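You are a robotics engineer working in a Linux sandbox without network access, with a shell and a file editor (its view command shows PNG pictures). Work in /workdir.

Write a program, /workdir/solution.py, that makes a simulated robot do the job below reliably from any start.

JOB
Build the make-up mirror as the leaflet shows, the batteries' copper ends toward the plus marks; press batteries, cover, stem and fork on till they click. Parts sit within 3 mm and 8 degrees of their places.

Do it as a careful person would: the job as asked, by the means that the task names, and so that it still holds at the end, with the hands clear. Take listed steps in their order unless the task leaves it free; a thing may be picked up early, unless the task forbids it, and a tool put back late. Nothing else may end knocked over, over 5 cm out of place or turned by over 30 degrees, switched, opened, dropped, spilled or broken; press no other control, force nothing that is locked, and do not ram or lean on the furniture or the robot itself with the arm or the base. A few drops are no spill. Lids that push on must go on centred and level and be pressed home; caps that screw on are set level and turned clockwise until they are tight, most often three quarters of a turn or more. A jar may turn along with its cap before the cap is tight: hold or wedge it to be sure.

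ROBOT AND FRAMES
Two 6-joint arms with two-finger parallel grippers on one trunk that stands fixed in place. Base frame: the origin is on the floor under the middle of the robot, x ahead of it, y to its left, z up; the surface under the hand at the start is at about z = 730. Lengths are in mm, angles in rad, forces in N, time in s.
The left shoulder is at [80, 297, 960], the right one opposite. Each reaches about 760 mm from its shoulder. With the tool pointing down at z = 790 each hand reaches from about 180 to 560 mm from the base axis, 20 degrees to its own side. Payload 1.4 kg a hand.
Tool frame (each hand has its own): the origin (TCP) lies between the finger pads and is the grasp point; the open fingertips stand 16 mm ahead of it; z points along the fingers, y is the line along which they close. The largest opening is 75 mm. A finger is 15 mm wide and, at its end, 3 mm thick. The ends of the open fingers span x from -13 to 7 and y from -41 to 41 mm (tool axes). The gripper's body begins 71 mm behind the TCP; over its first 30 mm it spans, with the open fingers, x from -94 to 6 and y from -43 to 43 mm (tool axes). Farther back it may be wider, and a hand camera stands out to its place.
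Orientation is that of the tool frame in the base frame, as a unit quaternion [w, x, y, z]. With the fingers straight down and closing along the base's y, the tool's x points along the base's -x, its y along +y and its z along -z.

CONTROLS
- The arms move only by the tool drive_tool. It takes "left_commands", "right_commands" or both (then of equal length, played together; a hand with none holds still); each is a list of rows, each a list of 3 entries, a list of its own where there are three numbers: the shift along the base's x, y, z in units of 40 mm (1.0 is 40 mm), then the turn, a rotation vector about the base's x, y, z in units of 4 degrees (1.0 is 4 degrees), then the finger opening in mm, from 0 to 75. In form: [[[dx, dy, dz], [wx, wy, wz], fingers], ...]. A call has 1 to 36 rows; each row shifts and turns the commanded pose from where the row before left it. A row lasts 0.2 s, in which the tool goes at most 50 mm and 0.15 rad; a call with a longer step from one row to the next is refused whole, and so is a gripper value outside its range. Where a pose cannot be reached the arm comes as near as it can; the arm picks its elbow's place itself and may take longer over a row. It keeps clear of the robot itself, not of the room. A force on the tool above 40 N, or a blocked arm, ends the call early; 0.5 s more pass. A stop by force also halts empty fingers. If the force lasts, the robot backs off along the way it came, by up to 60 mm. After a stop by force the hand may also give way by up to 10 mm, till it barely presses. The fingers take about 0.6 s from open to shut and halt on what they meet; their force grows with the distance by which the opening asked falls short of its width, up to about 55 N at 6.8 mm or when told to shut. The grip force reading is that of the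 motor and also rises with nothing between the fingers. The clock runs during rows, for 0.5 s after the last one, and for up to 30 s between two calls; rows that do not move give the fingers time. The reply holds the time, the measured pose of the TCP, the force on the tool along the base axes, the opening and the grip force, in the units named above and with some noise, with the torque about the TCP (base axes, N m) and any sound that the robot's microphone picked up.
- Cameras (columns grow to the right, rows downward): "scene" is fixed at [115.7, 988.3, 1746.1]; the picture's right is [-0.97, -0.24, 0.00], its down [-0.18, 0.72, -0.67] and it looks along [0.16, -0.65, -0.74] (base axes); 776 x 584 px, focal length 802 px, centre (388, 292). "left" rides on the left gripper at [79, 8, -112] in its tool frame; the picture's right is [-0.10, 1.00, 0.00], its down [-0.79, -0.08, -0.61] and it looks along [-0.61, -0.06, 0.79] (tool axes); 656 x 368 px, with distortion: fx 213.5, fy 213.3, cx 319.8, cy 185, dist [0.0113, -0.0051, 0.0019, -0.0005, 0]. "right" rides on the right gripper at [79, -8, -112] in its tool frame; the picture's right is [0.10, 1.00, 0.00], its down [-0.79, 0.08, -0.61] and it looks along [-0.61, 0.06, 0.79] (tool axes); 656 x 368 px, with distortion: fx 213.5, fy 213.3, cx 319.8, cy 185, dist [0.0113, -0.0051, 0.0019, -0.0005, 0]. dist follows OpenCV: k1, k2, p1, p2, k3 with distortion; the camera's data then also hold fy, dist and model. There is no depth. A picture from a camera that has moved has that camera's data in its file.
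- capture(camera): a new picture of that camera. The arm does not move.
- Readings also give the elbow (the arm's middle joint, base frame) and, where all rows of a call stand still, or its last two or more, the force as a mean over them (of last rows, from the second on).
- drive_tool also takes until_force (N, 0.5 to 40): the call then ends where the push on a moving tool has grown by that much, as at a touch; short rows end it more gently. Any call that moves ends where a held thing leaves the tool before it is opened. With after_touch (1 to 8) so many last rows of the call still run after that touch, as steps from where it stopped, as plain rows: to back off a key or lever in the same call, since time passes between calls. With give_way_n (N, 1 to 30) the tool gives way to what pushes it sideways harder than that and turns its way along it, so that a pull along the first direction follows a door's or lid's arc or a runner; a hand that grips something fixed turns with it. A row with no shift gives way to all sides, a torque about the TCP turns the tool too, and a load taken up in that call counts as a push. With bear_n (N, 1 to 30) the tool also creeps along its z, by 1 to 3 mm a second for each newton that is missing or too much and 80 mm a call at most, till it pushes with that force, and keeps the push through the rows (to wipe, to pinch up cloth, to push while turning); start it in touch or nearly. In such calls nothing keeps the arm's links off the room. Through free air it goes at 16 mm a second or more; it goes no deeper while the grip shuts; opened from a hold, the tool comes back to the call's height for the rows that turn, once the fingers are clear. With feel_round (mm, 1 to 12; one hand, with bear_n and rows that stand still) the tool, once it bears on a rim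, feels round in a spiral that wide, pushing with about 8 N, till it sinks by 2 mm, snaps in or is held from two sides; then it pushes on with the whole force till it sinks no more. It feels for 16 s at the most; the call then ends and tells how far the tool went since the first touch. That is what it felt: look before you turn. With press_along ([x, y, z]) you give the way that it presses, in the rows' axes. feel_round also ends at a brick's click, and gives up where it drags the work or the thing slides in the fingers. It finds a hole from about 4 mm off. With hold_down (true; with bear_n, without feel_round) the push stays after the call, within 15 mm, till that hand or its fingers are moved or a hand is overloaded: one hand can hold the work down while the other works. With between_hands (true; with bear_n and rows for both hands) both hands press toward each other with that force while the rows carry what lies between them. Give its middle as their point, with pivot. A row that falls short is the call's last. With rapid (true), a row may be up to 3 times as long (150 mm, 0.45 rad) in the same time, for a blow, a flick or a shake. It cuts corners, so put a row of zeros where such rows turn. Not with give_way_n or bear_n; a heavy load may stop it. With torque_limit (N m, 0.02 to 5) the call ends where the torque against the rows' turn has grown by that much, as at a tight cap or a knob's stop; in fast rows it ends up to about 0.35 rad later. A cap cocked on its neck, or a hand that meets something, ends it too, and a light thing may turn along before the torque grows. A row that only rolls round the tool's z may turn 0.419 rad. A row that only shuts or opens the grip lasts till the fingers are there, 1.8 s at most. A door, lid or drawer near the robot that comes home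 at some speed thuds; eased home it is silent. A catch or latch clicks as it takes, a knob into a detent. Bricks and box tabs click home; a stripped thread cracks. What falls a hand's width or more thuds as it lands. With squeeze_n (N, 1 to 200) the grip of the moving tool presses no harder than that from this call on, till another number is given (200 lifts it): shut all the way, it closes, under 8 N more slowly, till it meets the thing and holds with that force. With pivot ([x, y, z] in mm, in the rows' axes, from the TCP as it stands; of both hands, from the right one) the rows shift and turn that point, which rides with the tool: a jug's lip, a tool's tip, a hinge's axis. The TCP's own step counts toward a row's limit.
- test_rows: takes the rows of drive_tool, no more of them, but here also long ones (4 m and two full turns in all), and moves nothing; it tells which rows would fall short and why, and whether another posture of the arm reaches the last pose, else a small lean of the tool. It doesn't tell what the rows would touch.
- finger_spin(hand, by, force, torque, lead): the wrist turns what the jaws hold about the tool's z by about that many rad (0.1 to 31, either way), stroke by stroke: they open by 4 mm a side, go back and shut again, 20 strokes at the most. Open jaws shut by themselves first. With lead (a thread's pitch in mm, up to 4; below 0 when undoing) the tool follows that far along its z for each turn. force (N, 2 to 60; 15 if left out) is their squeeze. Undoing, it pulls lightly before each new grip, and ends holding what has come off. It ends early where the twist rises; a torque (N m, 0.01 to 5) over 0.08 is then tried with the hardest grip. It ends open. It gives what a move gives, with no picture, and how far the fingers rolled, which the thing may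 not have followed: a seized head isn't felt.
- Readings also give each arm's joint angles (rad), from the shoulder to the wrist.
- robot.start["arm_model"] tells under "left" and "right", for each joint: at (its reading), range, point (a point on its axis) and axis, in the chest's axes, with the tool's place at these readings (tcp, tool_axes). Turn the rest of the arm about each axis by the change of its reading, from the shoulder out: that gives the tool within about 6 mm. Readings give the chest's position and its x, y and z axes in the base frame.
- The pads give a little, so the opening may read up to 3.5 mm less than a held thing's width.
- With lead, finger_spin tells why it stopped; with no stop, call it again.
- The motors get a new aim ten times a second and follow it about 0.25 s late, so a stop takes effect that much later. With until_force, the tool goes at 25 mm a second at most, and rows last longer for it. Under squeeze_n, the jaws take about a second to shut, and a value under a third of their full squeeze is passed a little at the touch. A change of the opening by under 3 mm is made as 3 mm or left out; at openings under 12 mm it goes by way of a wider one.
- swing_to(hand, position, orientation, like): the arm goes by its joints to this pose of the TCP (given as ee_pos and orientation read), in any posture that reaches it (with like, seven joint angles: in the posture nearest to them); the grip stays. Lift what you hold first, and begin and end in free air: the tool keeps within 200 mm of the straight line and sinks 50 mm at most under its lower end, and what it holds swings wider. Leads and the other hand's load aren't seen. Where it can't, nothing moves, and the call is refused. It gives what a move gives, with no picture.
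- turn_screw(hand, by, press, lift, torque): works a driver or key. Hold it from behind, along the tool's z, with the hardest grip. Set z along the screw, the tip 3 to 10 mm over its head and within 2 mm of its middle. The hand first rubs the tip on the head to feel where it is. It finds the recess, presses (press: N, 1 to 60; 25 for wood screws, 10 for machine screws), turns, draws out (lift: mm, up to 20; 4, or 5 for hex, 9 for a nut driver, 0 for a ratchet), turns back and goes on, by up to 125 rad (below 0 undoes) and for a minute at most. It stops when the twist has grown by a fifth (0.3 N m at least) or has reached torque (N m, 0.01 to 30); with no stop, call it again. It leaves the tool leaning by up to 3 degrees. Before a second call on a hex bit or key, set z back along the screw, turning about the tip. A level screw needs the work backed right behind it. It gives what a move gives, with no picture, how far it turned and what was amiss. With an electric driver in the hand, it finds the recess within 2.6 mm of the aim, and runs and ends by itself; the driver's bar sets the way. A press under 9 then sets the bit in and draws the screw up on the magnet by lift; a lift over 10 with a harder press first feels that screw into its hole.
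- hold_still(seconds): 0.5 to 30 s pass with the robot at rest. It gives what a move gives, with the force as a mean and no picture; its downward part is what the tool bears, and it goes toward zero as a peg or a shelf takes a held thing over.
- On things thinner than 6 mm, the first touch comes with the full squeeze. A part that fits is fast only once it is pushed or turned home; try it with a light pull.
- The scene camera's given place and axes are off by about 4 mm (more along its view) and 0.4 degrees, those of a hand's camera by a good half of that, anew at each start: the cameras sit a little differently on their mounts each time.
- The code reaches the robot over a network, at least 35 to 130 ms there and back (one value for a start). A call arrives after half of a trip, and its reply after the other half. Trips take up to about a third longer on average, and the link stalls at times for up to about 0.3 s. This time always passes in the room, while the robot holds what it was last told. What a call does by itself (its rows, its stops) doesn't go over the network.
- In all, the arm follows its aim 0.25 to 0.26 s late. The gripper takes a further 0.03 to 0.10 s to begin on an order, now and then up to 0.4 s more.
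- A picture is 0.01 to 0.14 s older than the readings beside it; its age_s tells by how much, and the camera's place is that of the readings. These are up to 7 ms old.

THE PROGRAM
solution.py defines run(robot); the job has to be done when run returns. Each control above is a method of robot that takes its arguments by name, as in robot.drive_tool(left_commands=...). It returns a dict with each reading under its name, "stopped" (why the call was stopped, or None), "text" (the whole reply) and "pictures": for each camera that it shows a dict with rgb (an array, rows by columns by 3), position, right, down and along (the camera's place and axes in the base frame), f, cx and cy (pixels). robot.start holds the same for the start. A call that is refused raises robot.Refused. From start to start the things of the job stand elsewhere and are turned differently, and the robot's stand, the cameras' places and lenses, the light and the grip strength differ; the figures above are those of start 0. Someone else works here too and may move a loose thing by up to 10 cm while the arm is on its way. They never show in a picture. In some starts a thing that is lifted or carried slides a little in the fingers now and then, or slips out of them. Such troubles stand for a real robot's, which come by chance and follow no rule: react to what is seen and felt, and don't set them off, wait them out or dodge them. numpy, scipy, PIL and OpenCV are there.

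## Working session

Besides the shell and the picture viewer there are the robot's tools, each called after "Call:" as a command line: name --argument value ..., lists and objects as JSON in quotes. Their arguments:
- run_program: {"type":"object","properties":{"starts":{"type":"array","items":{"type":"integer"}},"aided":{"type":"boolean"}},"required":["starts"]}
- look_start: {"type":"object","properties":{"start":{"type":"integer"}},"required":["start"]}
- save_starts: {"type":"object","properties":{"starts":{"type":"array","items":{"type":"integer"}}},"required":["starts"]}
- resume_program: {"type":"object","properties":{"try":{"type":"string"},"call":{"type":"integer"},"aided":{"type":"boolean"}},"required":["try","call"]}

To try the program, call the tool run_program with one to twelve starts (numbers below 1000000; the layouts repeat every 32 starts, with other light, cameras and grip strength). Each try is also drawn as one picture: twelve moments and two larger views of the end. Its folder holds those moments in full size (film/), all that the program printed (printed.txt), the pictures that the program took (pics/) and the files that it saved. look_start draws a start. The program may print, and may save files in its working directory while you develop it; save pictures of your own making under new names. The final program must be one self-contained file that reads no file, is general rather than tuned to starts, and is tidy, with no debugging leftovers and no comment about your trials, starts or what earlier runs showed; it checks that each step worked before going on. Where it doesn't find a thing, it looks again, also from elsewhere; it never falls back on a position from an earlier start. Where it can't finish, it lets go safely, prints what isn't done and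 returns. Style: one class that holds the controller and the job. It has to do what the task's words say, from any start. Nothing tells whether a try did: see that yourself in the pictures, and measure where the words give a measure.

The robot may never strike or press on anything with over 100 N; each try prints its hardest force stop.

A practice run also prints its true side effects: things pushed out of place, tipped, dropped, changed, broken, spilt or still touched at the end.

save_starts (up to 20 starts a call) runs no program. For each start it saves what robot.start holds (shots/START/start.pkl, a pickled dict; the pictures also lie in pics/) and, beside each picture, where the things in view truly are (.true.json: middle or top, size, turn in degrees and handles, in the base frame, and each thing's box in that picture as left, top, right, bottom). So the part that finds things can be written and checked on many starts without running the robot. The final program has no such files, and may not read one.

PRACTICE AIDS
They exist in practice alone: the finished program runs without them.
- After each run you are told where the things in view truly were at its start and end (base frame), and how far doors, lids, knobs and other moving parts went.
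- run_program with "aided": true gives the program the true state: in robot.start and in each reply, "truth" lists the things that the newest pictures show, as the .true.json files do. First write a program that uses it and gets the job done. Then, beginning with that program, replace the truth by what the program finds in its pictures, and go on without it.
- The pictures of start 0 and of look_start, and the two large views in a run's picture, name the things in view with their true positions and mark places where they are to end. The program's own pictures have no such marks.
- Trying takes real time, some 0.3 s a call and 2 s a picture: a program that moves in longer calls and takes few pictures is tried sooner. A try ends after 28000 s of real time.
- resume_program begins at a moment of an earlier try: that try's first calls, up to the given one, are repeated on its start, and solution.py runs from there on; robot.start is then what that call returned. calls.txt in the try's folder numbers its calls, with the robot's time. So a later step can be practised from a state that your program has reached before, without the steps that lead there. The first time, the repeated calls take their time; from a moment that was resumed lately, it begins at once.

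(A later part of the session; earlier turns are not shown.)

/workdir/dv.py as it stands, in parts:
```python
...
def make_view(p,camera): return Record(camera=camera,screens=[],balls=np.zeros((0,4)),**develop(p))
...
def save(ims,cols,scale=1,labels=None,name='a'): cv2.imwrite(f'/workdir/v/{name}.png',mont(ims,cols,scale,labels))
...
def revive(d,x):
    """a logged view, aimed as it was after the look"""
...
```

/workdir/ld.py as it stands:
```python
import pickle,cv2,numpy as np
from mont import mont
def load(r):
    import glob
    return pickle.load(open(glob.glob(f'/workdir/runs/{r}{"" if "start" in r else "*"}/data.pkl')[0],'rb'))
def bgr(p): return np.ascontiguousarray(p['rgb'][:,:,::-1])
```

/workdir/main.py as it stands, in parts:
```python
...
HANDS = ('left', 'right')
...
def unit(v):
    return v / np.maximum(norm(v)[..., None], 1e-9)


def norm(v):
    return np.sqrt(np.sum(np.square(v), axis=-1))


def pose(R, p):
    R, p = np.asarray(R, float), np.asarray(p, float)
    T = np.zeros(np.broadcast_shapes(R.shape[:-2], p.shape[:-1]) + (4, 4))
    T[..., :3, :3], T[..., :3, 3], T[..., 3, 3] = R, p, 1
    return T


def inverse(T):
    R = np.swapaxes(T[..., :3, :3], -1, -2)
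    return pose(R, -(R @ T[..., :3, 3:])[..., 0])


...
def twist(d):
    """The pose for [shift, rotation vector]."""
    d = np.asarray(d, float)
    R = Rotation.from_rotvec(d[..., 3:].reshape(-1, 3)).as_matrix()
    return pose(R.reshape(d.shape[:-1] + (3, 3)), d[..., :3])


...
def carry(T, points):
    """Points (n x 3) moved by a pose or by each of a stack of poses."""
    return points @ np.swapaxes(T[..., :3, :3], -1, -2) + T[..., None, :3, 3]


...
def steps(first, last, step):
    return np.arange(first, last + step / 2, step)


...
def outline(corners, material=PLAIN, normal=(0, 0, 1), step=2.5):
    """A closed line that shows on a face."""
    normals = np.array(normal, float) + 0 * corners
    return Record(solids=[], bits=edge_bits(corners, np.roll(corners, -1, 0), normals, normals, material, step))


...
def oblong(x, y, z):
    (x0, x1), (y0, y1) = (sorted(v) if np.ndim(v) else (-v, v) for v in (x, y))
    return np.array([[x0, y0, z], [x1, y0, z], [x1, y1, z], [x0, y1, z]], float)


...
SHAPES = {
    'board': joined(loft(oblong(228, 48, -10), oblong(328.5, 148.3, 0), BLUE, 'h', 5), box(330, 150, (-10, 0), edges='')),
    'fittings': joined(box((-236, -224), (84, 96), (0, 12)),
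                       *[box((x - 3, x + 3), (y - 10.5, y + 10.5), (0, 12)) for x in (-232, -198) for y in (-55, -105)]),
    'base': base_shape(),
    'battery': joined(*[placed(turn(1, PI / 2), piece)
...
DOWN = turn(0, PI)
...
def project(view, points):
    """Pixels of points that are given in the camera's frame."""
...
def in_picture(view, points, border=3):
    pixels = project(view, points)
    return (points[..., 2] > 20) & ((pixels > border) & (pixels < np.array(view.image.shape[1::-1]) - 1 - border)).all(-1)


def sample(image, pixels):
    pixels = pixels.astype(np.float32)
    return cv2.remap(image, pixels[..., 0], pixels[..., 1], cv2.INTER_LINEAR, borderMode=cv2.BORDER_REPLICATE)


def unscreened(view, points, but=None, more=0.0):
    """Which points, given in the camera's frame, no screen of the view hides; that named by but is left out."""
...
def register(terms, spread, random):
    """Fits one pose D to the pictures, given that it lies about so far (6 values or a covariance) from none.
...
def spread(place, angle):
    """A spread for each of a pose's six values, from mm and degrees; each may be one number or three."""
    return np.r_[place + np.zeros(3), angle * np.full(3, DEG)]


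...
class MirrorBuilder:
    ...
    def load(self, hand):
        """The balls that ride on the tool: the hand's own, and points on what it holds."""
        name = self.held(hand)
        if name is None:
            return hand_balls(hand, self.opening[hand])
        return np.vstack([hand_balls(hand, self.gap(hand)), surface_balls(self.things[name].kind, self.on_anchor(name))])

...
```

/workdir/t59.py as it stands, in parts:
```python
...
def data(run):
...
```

Call:
run_program --starts '[1000,1001,1002,1003,1004,1005,1006,1007]' --aided false

```text
start 1000: the program ran to its end; ended at 694 s after 308 calls; force stops 0; side effects: none; picture: runs/076_start1000/film.png
truly, at the start (base frame, mm): earring dish middle [295.0, -201.0, 749.0], turned -69.0 degrees; round mirror middle [533.0, -116.0, 799.0], turned -84.0 degrees; battery middle [555.0, 184.0, 747.0], turned -17.0 degrees; battery middle [262.0, 145.0, 737.0], turned -88.0 degrees; battery cover middle [321.0, 200.0, 752.0], turned -84.0 degrees; mirror stem middle [690.0, -31.0, 744.0], turned 34.0 degrees; mirror fork middle [387.0, 284.0, 751.0], turned -65.0 degrees; mirror base middle [446.0, 101.0, 758.0], turned -84.0 degrees; blue work board middle [426.0, 99.0, 766.0], turned -84.0 degrees; make-up mirror leaflet middle [743.0, 226.0, 863.0], turned -81.0 degrees
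truly, at the end (base frame, mm): earring dish middle [453.0, 37.0, 774.0], turned 66.0 degrees; round mirror middle [446.0, 102.0, 934.0], turned -84.0 degrees; battery cover middle [440.0, 165.0, 774.0], turned -85.0 degrees; mirror stem middle [446.0, 102.0, 812.0], turned 96.0 degrees; mirror fork middle [446.0, 102.0, 896.0], turned 96.0 degrees

start 1001: the program ran to its end; ended at 610 s after 284 calls; force stops 0; side effects: none; picture: runs/076_start1001/film.png
truly, at the start (base frame, mm): earring dish middle [346.0, -416.0, 748.0], turned -28.0 degrees; round mirror middle [491.0, -297.0, 799.0], turned -89.0 degrees; battery middle [195.0, 125.0, 737.0], turned 127.0 degrees; battery middle [377.0, 155.0, 747.0], turned 179.0 degrees; battery cover middle [270.0, -14.0, 752.0], turned -73.0 degrees; mirror stem middle [517.0, -126.0, 754.0], turned 137.0 degrees; mirror fork middle [287.0, 244.0, 746.0], turned -24.0 degrees; mirror base middle [421.0, -73.0, 758.0], turned -89.0 degrees; blue work board middle [401.0, -73.0, 766.0], turned -89.0 degrees
truly, at the end (base frame, mm): earring dish middle [422.0, -137.0, 774.0], turned 76.0 degrees; round mirror middle [421.0, -72.0, 934.0], turned -89.0 degrees; battery cover middle [420.0, -9.0, 774.0], turned -89.0 degrees; mirror stem middle [421.0, -73.0, 812.0], turned -179.0 degrees; mirror fork middle [421.0, -73.0, 896.0], turned 91.0 degrees

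start 1002: the program ran to its end; ended at 545 s after 249 calls; force stops 0; side effects: none; picture: runs/076_start1002/film.png
truly, at the start (base frame, mm): earring dish middle [365.0, -375.0, 747.0], turned 81.0 degrees; round mirror middle [509.0, -264.0, 799.0], turned -95.0 degrees; battery middle [393.0, 231.0, 747.0], turned 166.0 degrees; battery middle [628.0, 133.0, 737.0], turned 93.0 degrees; battery cover middle [295.0, 51.0, 750.0], turned 166.0 degrees; mirror stem middle [400.0, -272.0, 754.0], turned -38.0 degrees; mirror fork middle [508.0, 121.0, 751.0], turned -35.0 degrees; mirror base middle [465.0, -34.0, 758.0], turned -95.0 degrees; blue work board middle [445.0, -32.0, 766.0], turned -95.0 degrees
truly, at the end (base frame, mm): earring dish middle [460.0, -98.0, 774.0], turned -156.0 degrees; round mirror middle [466.0, -34.0, 934.0], turned -96.0 degrees; battery cover middle [471.0, 30.0, 774.0], turned -95.0 degrees; mirror stem middle [465.0, -34.0, 812.0], turned -97.0 degrees; mirror fork middle [465.0, -34.0, 896.0], turned 84.0 degrees

start 1003: the program ran to its end; ended at 582 s after 271 calls; force stops 0; side effects: none; picture: runs/076_start1003/film.png
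truly, at the start (base frame, mm): earring dish middle [232.0, -310.0, 751.0], turned -121.0 degrees; round mirror middle [467.0, -252.0, 799.0], turned -87.0 degrees; battery middle [559.0, 57.0, 737.0], turned 50.0 degrees; battery middle [478.0, 205.0, 747.0], turned -91.0 degrees; battery cover middle [218.0, 78.0, 752.0], turned 80.0 degrees; mirror stem middle [226.0, -228.0, 749.0], turned 150.0 degrees; mirror fork middle [303.0, 283.0, 751.0], turned 14.0 degrees; mirror base middle [390.0, -31.0, 758.0], turned -87.0 degrees; blue work board middle [370.0, -32.0, 766.0], turned -87.0 degrees; make-up mirror leaflet middle [693.0, 18.0, 863.0], turned -76.0 degrees
truly, at the end (base frame, mm): earring dish middle [394.0, -94.0, 774.0], turned 22.0 degrees; round mirror middle [390.0, -30.0, 934.0], turned -87.0 degrees; battery cover middle [387.0, 33.0, 774.0], turned 93.0 degrees; mirror stem middle [390.0, -30.0, 812.0], turned -176.0 degrees; mirror fork middle [390.0, -30.0, 896.0], turned 94.0 degrees

start 1004: the program ran to its end; ended at 723 s after 344 calls; force stops 0; side effects: none; picture: runs/076_start1004/film.png
truly, at the start (base frame, mm): earring dish middle [401.0, -348.0, 752.0], turned -70.0 degrees; round mirror middle [621.0, -259.0, 799.0], turned -87.0 degrees; battery middle [357.0, -3.0, 742.0], turned -148.0 degrees; battery middle [383.0, 107.0, 747.0], turned -164.0 degrees; battery cover middle [451.0, 273.0, 752.0], turned -108.0 degrees; mirror stem middle [556.0, -233.0, 754.0], turned 102.0 degrees; mirror fork middle [575.0, 210.0, 751.0], turned -67.0 degrees; blue work board middle [524.0, -39.0, 766.0], turned -87.0 degrees; mirror base middle [544.0, -38.0, 758.0], turned -87.0 degrees
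truly, at the end (base frame, mm): earring dish middle [517.0, -115.0, 774.0], turned -84.0 degrees; round mirror middle [519.0, -50.0, 934.0], turned -92.0 degrees; battery cover middle [520.0, 14.0, 774.0], turned 88.0 degrees; mirror stem middle [519.0, -50.0, 812.0], turned 179.0 degrees; mirror fork middle [519.0, -50.0, 896.0], turned 89.0 degrees

start 1005: the program ran to its end; ended at 544 s after 257 calls; force stops 0; side effects: none; picture: runs/076_start1005/film.png
truly, at the start (base frame, mm): earring dish middle [352.0, -280.0, 746.0], turned 63.0 degrees; round mirror middle [531.0, -144.0, 799.0], turned -88.0 degrees; battery middle [552.0, 188.0, 747.0], turned -106.0 degrees; battery middle [608.0, 319.0, 737.0], turned -55.0 degrees; battery cover middle [575.0, 111.0, 752.0], turned 173.0 degrees; mirror stem middle [469.0, -101.0, 754.0], turned -93.0 degrees; mirror fork middle [381.0, 398.0, 750.0], turned -29.0 degrees; mirror base middle [457.0, 78.0, 758.0], turned -88.0 degrees; blue work board middle [437.0, 77.0, 766.0], turned -88.0 degrees
truly, at the end (base frame, mm): earring dish middle [460.0, 15.0, 774.0], turned 136.0 degrees; battery cover middle [454.0, 142.0, 774.0], turned 92.0 degrees; mirror stem middle [457.0, 78.0, 812.0], turned -178.0 degrees; mirror fork middle [457.0, 78.0, 896.0], turned 92.0 degrees

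start 1006: the program ran to its end; ended at 610 s after 284 calls; force stops 0; side effects: none; picture: runs/076_start1006/film.png
truly, at the start (base frame, mm): earring dish middle [372.0, -245.0, 752.0], turned 75.0 degrees; round mirror middle [461.0, -228.0, 799.0], turned -95.0 degrees; battery middle [429.0, 247.0, 747.0], turned 127.0 degrees; battery middle [249.0, 159.0, 737.0], turned 75.0 degrees; battery cover middle [298.0, 319.0, 752.0], turned 64.0 degrees; mirror stem middle [552.0, -42.0, 749.0], turned 84.0 degrees; mirror fork middle [597.0, 242.0, 747.0], turned 96.0 degrees; mirror base middle [417.0, 2.0, 758.0], turned -95.0 degrees; blue work board middle [397.0, 4.0, 766.0], turned -95.0 degrees
truly, at the end (base frame, mm): earring dish middle [411.0, -62.0, 774.0], turned 101.0 degrees; round mirror middle [417.0, 2.0, 934.0], turned -95.0 degrees; battery cover middle [423.0, 66.0, 774.0], turned -95.0 degrees; mirror stem middle [417.0, 2.0, 812.0], turned 175.0 degrees; mirror fork middle [417.0, 2.0, 896.0], turned 85.0 degrees

start 1007: the program ran to its end; ended at 1313 s after 737 calls; force stops 0; side effects: none; picture: runs/076_start1007/film.png
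truly, at the start (base frame, mm): earring dish middle [316.0, -205.0, 752.0], turned -123.0 degrees; round mirror middle [530.0, -161.0, 799.0], turned -92.0 degrees; battery middle [449.0, 253.0, 747.0], turned 157.0 degrees; battery middle [321.0, 135.0, 747.0], turned -65.0 degrees; battery cover middle [588.0, 98.0, 752.0], turned 22.0 degrees; mirror stem middle [478.0, -113.0, 754.0], turned -7.0 degrees; mirror fork middle [587.0, 260.0, 750.0], turned 134.0 degrees; mirror base middle [471.0, 66.0, 758.0], turned -92.0 degrees; blue work board middle [451.0, 67.0, 766.0], turned -92.0 degrees
truly, at the end (base frame, mm): 
Giving up: the cover slipped out of the fingers; the cover does not go into its seat; the cover is not where it was.
Not fitted: cover, dish, stem, fork, mirror.
```

View /workdir/runs/076_start1007/film.png

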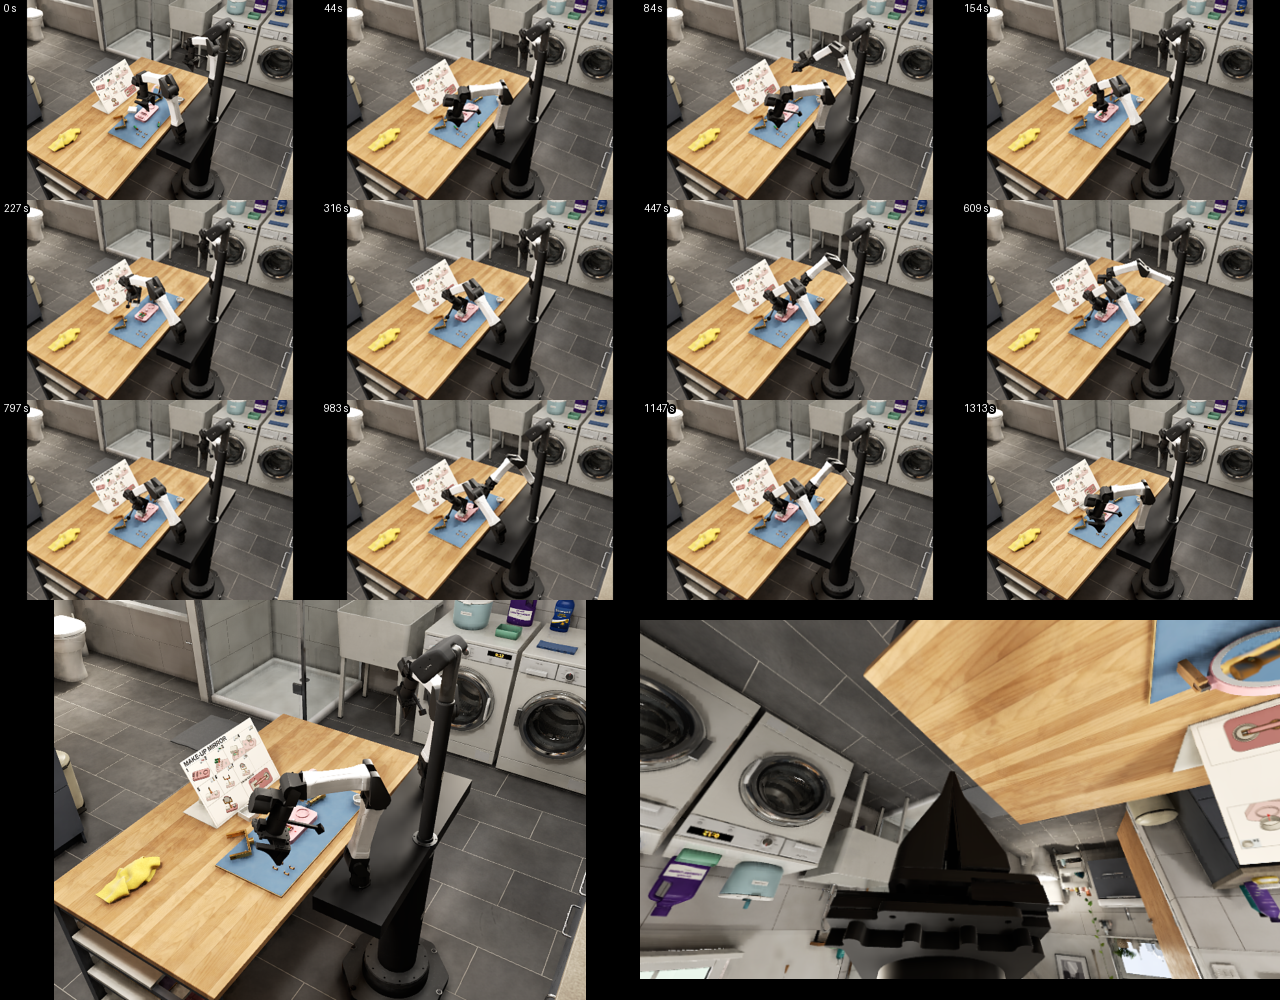

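```bash
cd /workdir; ls runs/076_start1007 runs/076_start1007/film; ls runs/076_start1007/pics/*.png | sed -n 30,60p | xargs -n1 basename | tr '\n' ' '; sed -n 80,135p runs/076_start1007/calls.txt | cut -c1-130
```

```text
runs/076_start1007:
calls.txt
film
film.png
pics
printed.txt
solution.py

runs/076_start1007/film:
00_0s.png
01_44s.png
02_84s.png
03_154s.png
04_227s.png
05_316s.png
06_447s.png
07_609s.png
08_797s.png
09_983s.png
10_1147s.png
11_1313s.png
089_left.png 093_left.png 095_left.png 107_left.png 109_left.png 115_left.png 120_left.png 123_left.png 125_left.png 128_left.png 130_left.png 134_left.png 138_left.png 140_left.png 146_left.png 148_right.png 156_left.png 157_right.png 165_left.png 166_right.png 172_left.png 174_right.png 181_left.png 182_right.png 189_left.png 190_right.png 203_left.png 209_left.png 212_left.png 214_left.png 225_left.png 80 165.0 s drive_tool
81 166.3 s drive_tool
82 167.5 s drive_tool
83 169.7 s drive_tool
84 173.9 s drive_tool
85 174.1 s capture
86 176.7 s drive_tool
87 176.8 s capture
88 178.0 s drive_tool
89 179.8 s drive_tool
90 182.1 s drive_tool
91 183.9 s drive_tool
92 184.0 s capture
93 186.2 s drive_tool
94 187.1 s swing_to
95 187.9 s swing_to
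96 190.3 s drive_tool
97 190.4 s capture
98 195.8 s drive_tool
99 195.9 s capture
100 200.7 s drive_tool
101 200.8 s capture
102 209.8 s drive_tool
103 209.9 s capture
104 212.6 s drive_tool
105 212.7 s capture
106 214.8 s drive_tool
107 217.1 s drive_tool
108 218.7 s drive_tool
109 218.8 s capture
110 227.0 s drive_tool
111 231.2 s drive_tool
112 231.3 s capture
113 233.3 s drive_tool
114 233.4 s capture
115 235.2 s drive_tool
116 236.9 s drive_tool
117 240.0 s drive_tool
118 241.2 s drive_tool
119 241.3 s capture
120 247.3 s drive_tool
121 247.5 s capture
122 248.9 s drive_tool
123 249.9 s drive_tool
124 251.0 s drive_tool
125 252.6 s drive_tool
126 255.7 s drive_tool
127 256.9 s drive_tool
128 257.0 s capture
129 257.3 s capture
130 258.7 s drive_tool
131 259.8 s drive_tool
132 260.8 s drive_tool
133 262.4 s drive_tool
134 265.5 s drive_tool
135 266.8 s drive_tool
```

```bash
cd /workdir && cat > pv.py <<'EOF'
"""pv.py run numbers...: pictures of an unaided run"""
from dv import *
import sys
fs=[f for n in sys.argv[2:] for f in glob.glob('runs/%s/pics/%03d_*.png'%(sys.argv[1],int(n)))]
save([np.ascontiguousarray(cv2.imread(f)[::-1,::-1]) for f in fs],3,1,[f.split('/')[-1] for f in fs])
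EOF
ls runs/076_start1007/pics/*.png | sed -n 1,32p | xargs -n1 basename | tr '\n' ' '; python pv.py 076_start1007 107 109 115 120 123 125 128 130 134 138 140 146
```

```text
000_left.png 000_right.png 000_scene.png 001_left.png 002_right.png 006_left.png 010_right.png 012_right.png 015_right.png 017_right.png 020_right.png 022_right.png 025_right.png 027_right.png 031_left.png 034_left.png 036_left.png 039_left.png 041_left.png 044_left.png 048_left.png 053_right.png 057_left.png 060_left.png 064_left.png 067_left.png 070_left.png 082_left.png 084_left.png 089_left.png 093_left.png 095_left.png 
```

View /workdir/v/a.png

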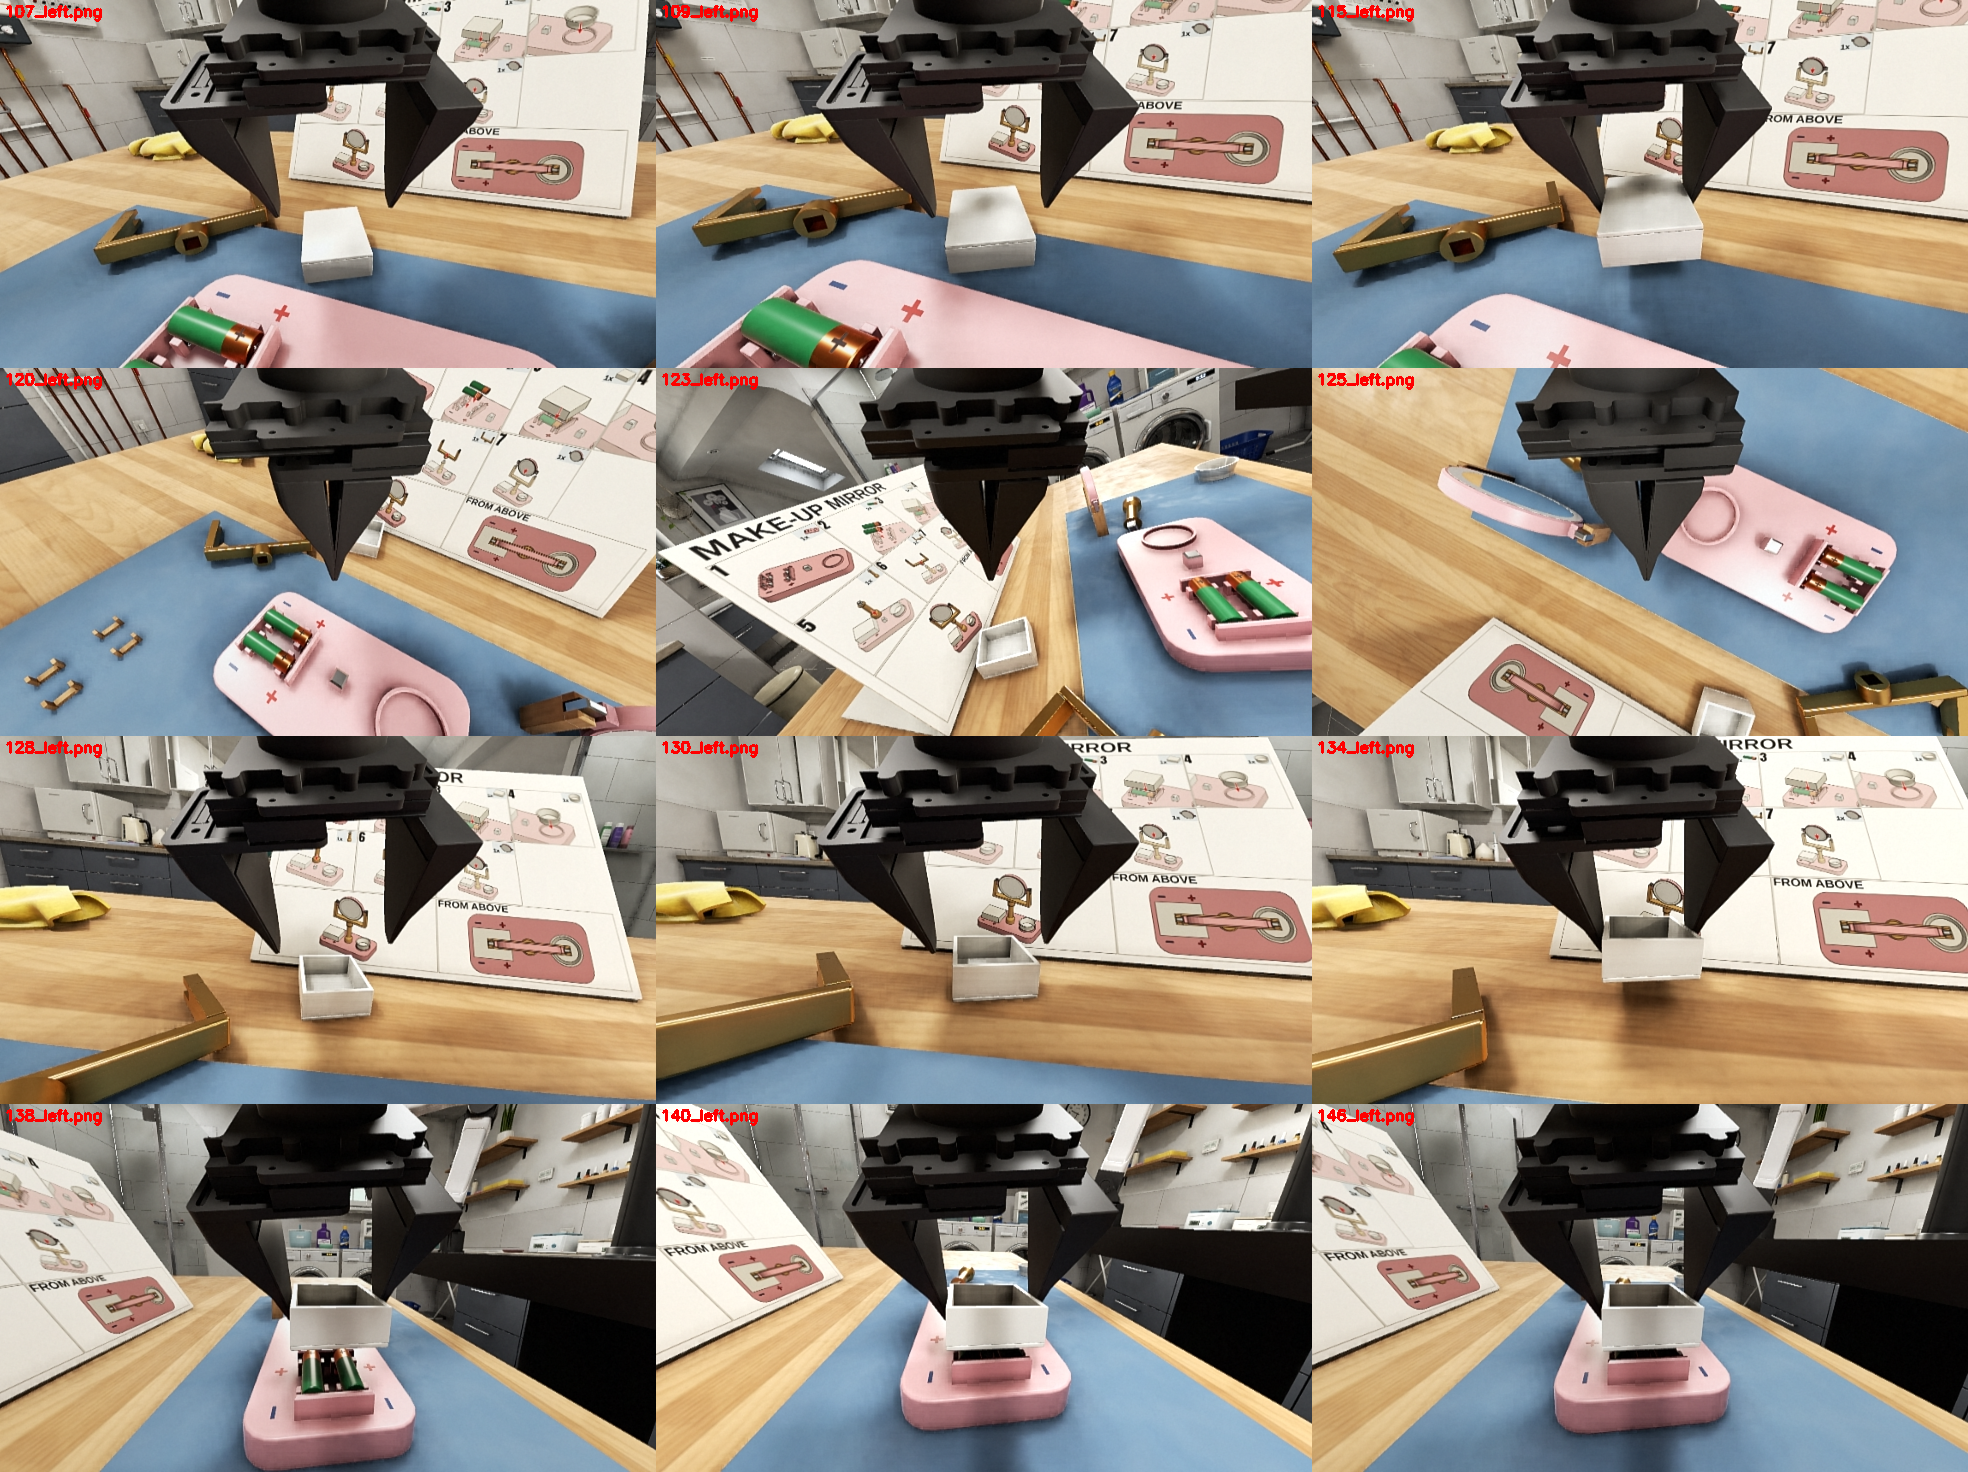

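```bash
cd /workdir && export OMP_NUM_THREADS=1 OPENBLAS_NUM_THREADS=1
cat > t107.py <<'EOF'
from dv import *
def border(view, M, pct=(30,50,70)):
    eye = inverse(M)[:3, 3]
    bits = outline(oblong(33.5, 27.5, 23.6 * (eye[2] > 12))).bits
    bits = bits[(np.abs(bits[:, :2]) < (26, 20)).any(1)]
    insets = steps(0, 7, 0.5)
    points = carry(M, bits[:, None, :3] + insets[:, None] * np.cross((0, 0, 1), bits[:, None, 3:6]))
    pixels = project(view, points)
    clear = (norm(pixels[:, 0] - pixels[:, -1]) > 4.5) & in_picture(view, points).all(1) & unscreened(view, points[:, 3], 'cover') & unscreened(view, points[:, -1], 'cover')
    if clear.sum() < 20 or abs(unit(eye - (0, 0, 12))[2]) < 0.35: return None
    light = sample(view.image, pixels[clear]).mean(-1)
    return np.percentile(1 - light[:, 9:].mean(1) / light[:, :7].max(1), pct)
if __name__=='__main__':
    R=[]
    for run in sorted(glob.glob('runs/0[567]*/data.pkl')):
        try: d=load(run.split('/')[1])
        except Exception: continue
        for x in d['views']:
            if 'after' in x and 'cover' in x['names'] and x['shows'].get('cover') and x['before'][2]['cover'].anchor not in HANDS:
                v=revive(d,x);r=border(v,inverse(v.camera)@x['after']['cover'][1])
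                if r is not None: R.append((r,run.split('/')[1],x['call']))
    A=np.array([r[0] for r in R]);print(len(A));print(np.percentile(A,[5,50,95,99,100],axis=0).round(3)*100)
    print([(r[1],r[2],r[0]*100) for r in sorted(R,key=lambda r:-r[0][1])[:4]])
EOF
python t107.py
cat > t108.py <<'EOF'
from t107 import *
rng=np.random.default_rng(0)
# corners picked by eye in the turned pictures: far left, far right, near right, near left on top; near right, near left below
for n,c in {128:[(298,219),(355,219),(373,252),(300,253),(371,282),(301,283)],130:[(294,200),(361,199),(383,231),(297,231),(382,264),(298,264)],107:[(302,209),(358,207),(373,257),(302,259),(372,279),(304,282)]}.items():
    f=glob.glob('runs/076_start1007/pics/%03d_*.png'%n)[0];p=json.load(open(f[:-4]+'.json'));p=p['camera'] if isinstance(p.get('camera'),dict) else p;p['rgb']=cv2.imread(f)[...,::-1]
    v=make_view(p,np.eye(4));uv=np.array([655,367])-np.array(c,float)
    P=np.array([(33.5,27.5,23.6),(33.5,-27.5,23.6),(-33.5,-27.5,23.6),(-33.5,27.5,23.6),(-33.5,-27.5,0),(-33.5,27.5,0)])
    _,r,t=cv2.solvePnP(P,uv,np.array([[213.5,0,319.3],[0,213.3,184.5],[0,0,1]]),np.array(p['dist']),flags=cv2.SOLVEPNP_SQPNP);M=twist(np.r_[t.ravel(),r.ravel()])
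    fit=register([(v,'cover',SHAPES['cover'],M,np.eye(4))],spread(2,2),rng);print(n,fit.score,(inverse(M@fit.pose))[:3,3],border(v,M@fit.pose))
EOF
python t108.py
```

```text
260
[[-0.9 -0.1  0. ]
 [-0.1  0.2  0.6]
 [ 0.6  1.4  2.9]
 [ 1.   1.9  8.6]
 [ 1.2  3.7 13.1]]
[('056_start151', 123, array([ 0.54,  3.67, 13.1 ])), ('071_start213', 95, array([0.32, 2.04, 6.04])), ('058_start174', 102, array([1.18, 1.9 , 2.83])), ('053_start139', 105, array([0.82, 1.86, 2.64]))]
128 0.502303655483071 [-171.58   30.05  106.29] [0.17 0.23 0.39]
130 0.5179362093695553 [-153.89   27.14   73.69] [0.26 0.35 0.48]
107 0.8246223373674226 [-149.79   10.03  147.38] [-0.    0.    0.01]
```

```bash
cd /workdir && ls && wc -l src/*.py solution.py
```

```text
__pycache__
build.sh
cache
chk.py
ck.py
dev.py
dv.py
ed
end.py
ex1.py
final.sh
ld.py
main.py
mont.py
mv.py
near.py
o1.txt
o2.txt
old
pics
pv.py
px.pkl
resume.txt
runs
s_back.py
s_job.py
s_quit.py
s_take.py
shots
solution.py
src
start0
sv.py
t1.py
t10.py
t100.py
t101.py
t102.py
t103.py
t104.py
t105.py
t106.py
t107.py
t108.py
t11.py
t12.py
t13.py
t2.py
t20.py
t21.py
t22.py
t3.py
t30.py
t31.py
t32.py
t33.py
t4.py
t40.py
t41.py
t42.py
t43.py
t44.py
t45.py
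t46.py
t47.py
t48.py
t49.py
t5.py
t50.py
t51.py
t52.py
t53.py
t54.py
t55.py
t56.py
t57.py
t58.py
t59.py
t6.py
t60.py
t61.py
t62.py
t63.py
t64.py
t65.py
t66.py
t67.py
t68.py
t69.py
t7.py
t70.py
t71.py
t72.py
t73.py
t74.py
t75.py
t76.py
t77.py
t78.py
t79.py
t8.py
t80.py
t81.py
t82.py
t83.py
t84.py
t85.py
t86.py
t87.py
t88.py
t89.py
t9.py
t90.py
t91.py
t92.py
t93.py
t94.py
t95.py
t96.py
t97.py
t98.py
t99.py
tab.py
top.py
tr.py
truth.pkl
v
zoom.py
   213 src/a_geo.py
   309 src/b_shapes.py
   369 src/c_vision.py
   380 src/d_motion.py
   233 src/e_look.py
   181 src/f_plan.py
   326 src/g_hand.py
    79 src/h_job.py
  2094 solution.py
  4184 total
```

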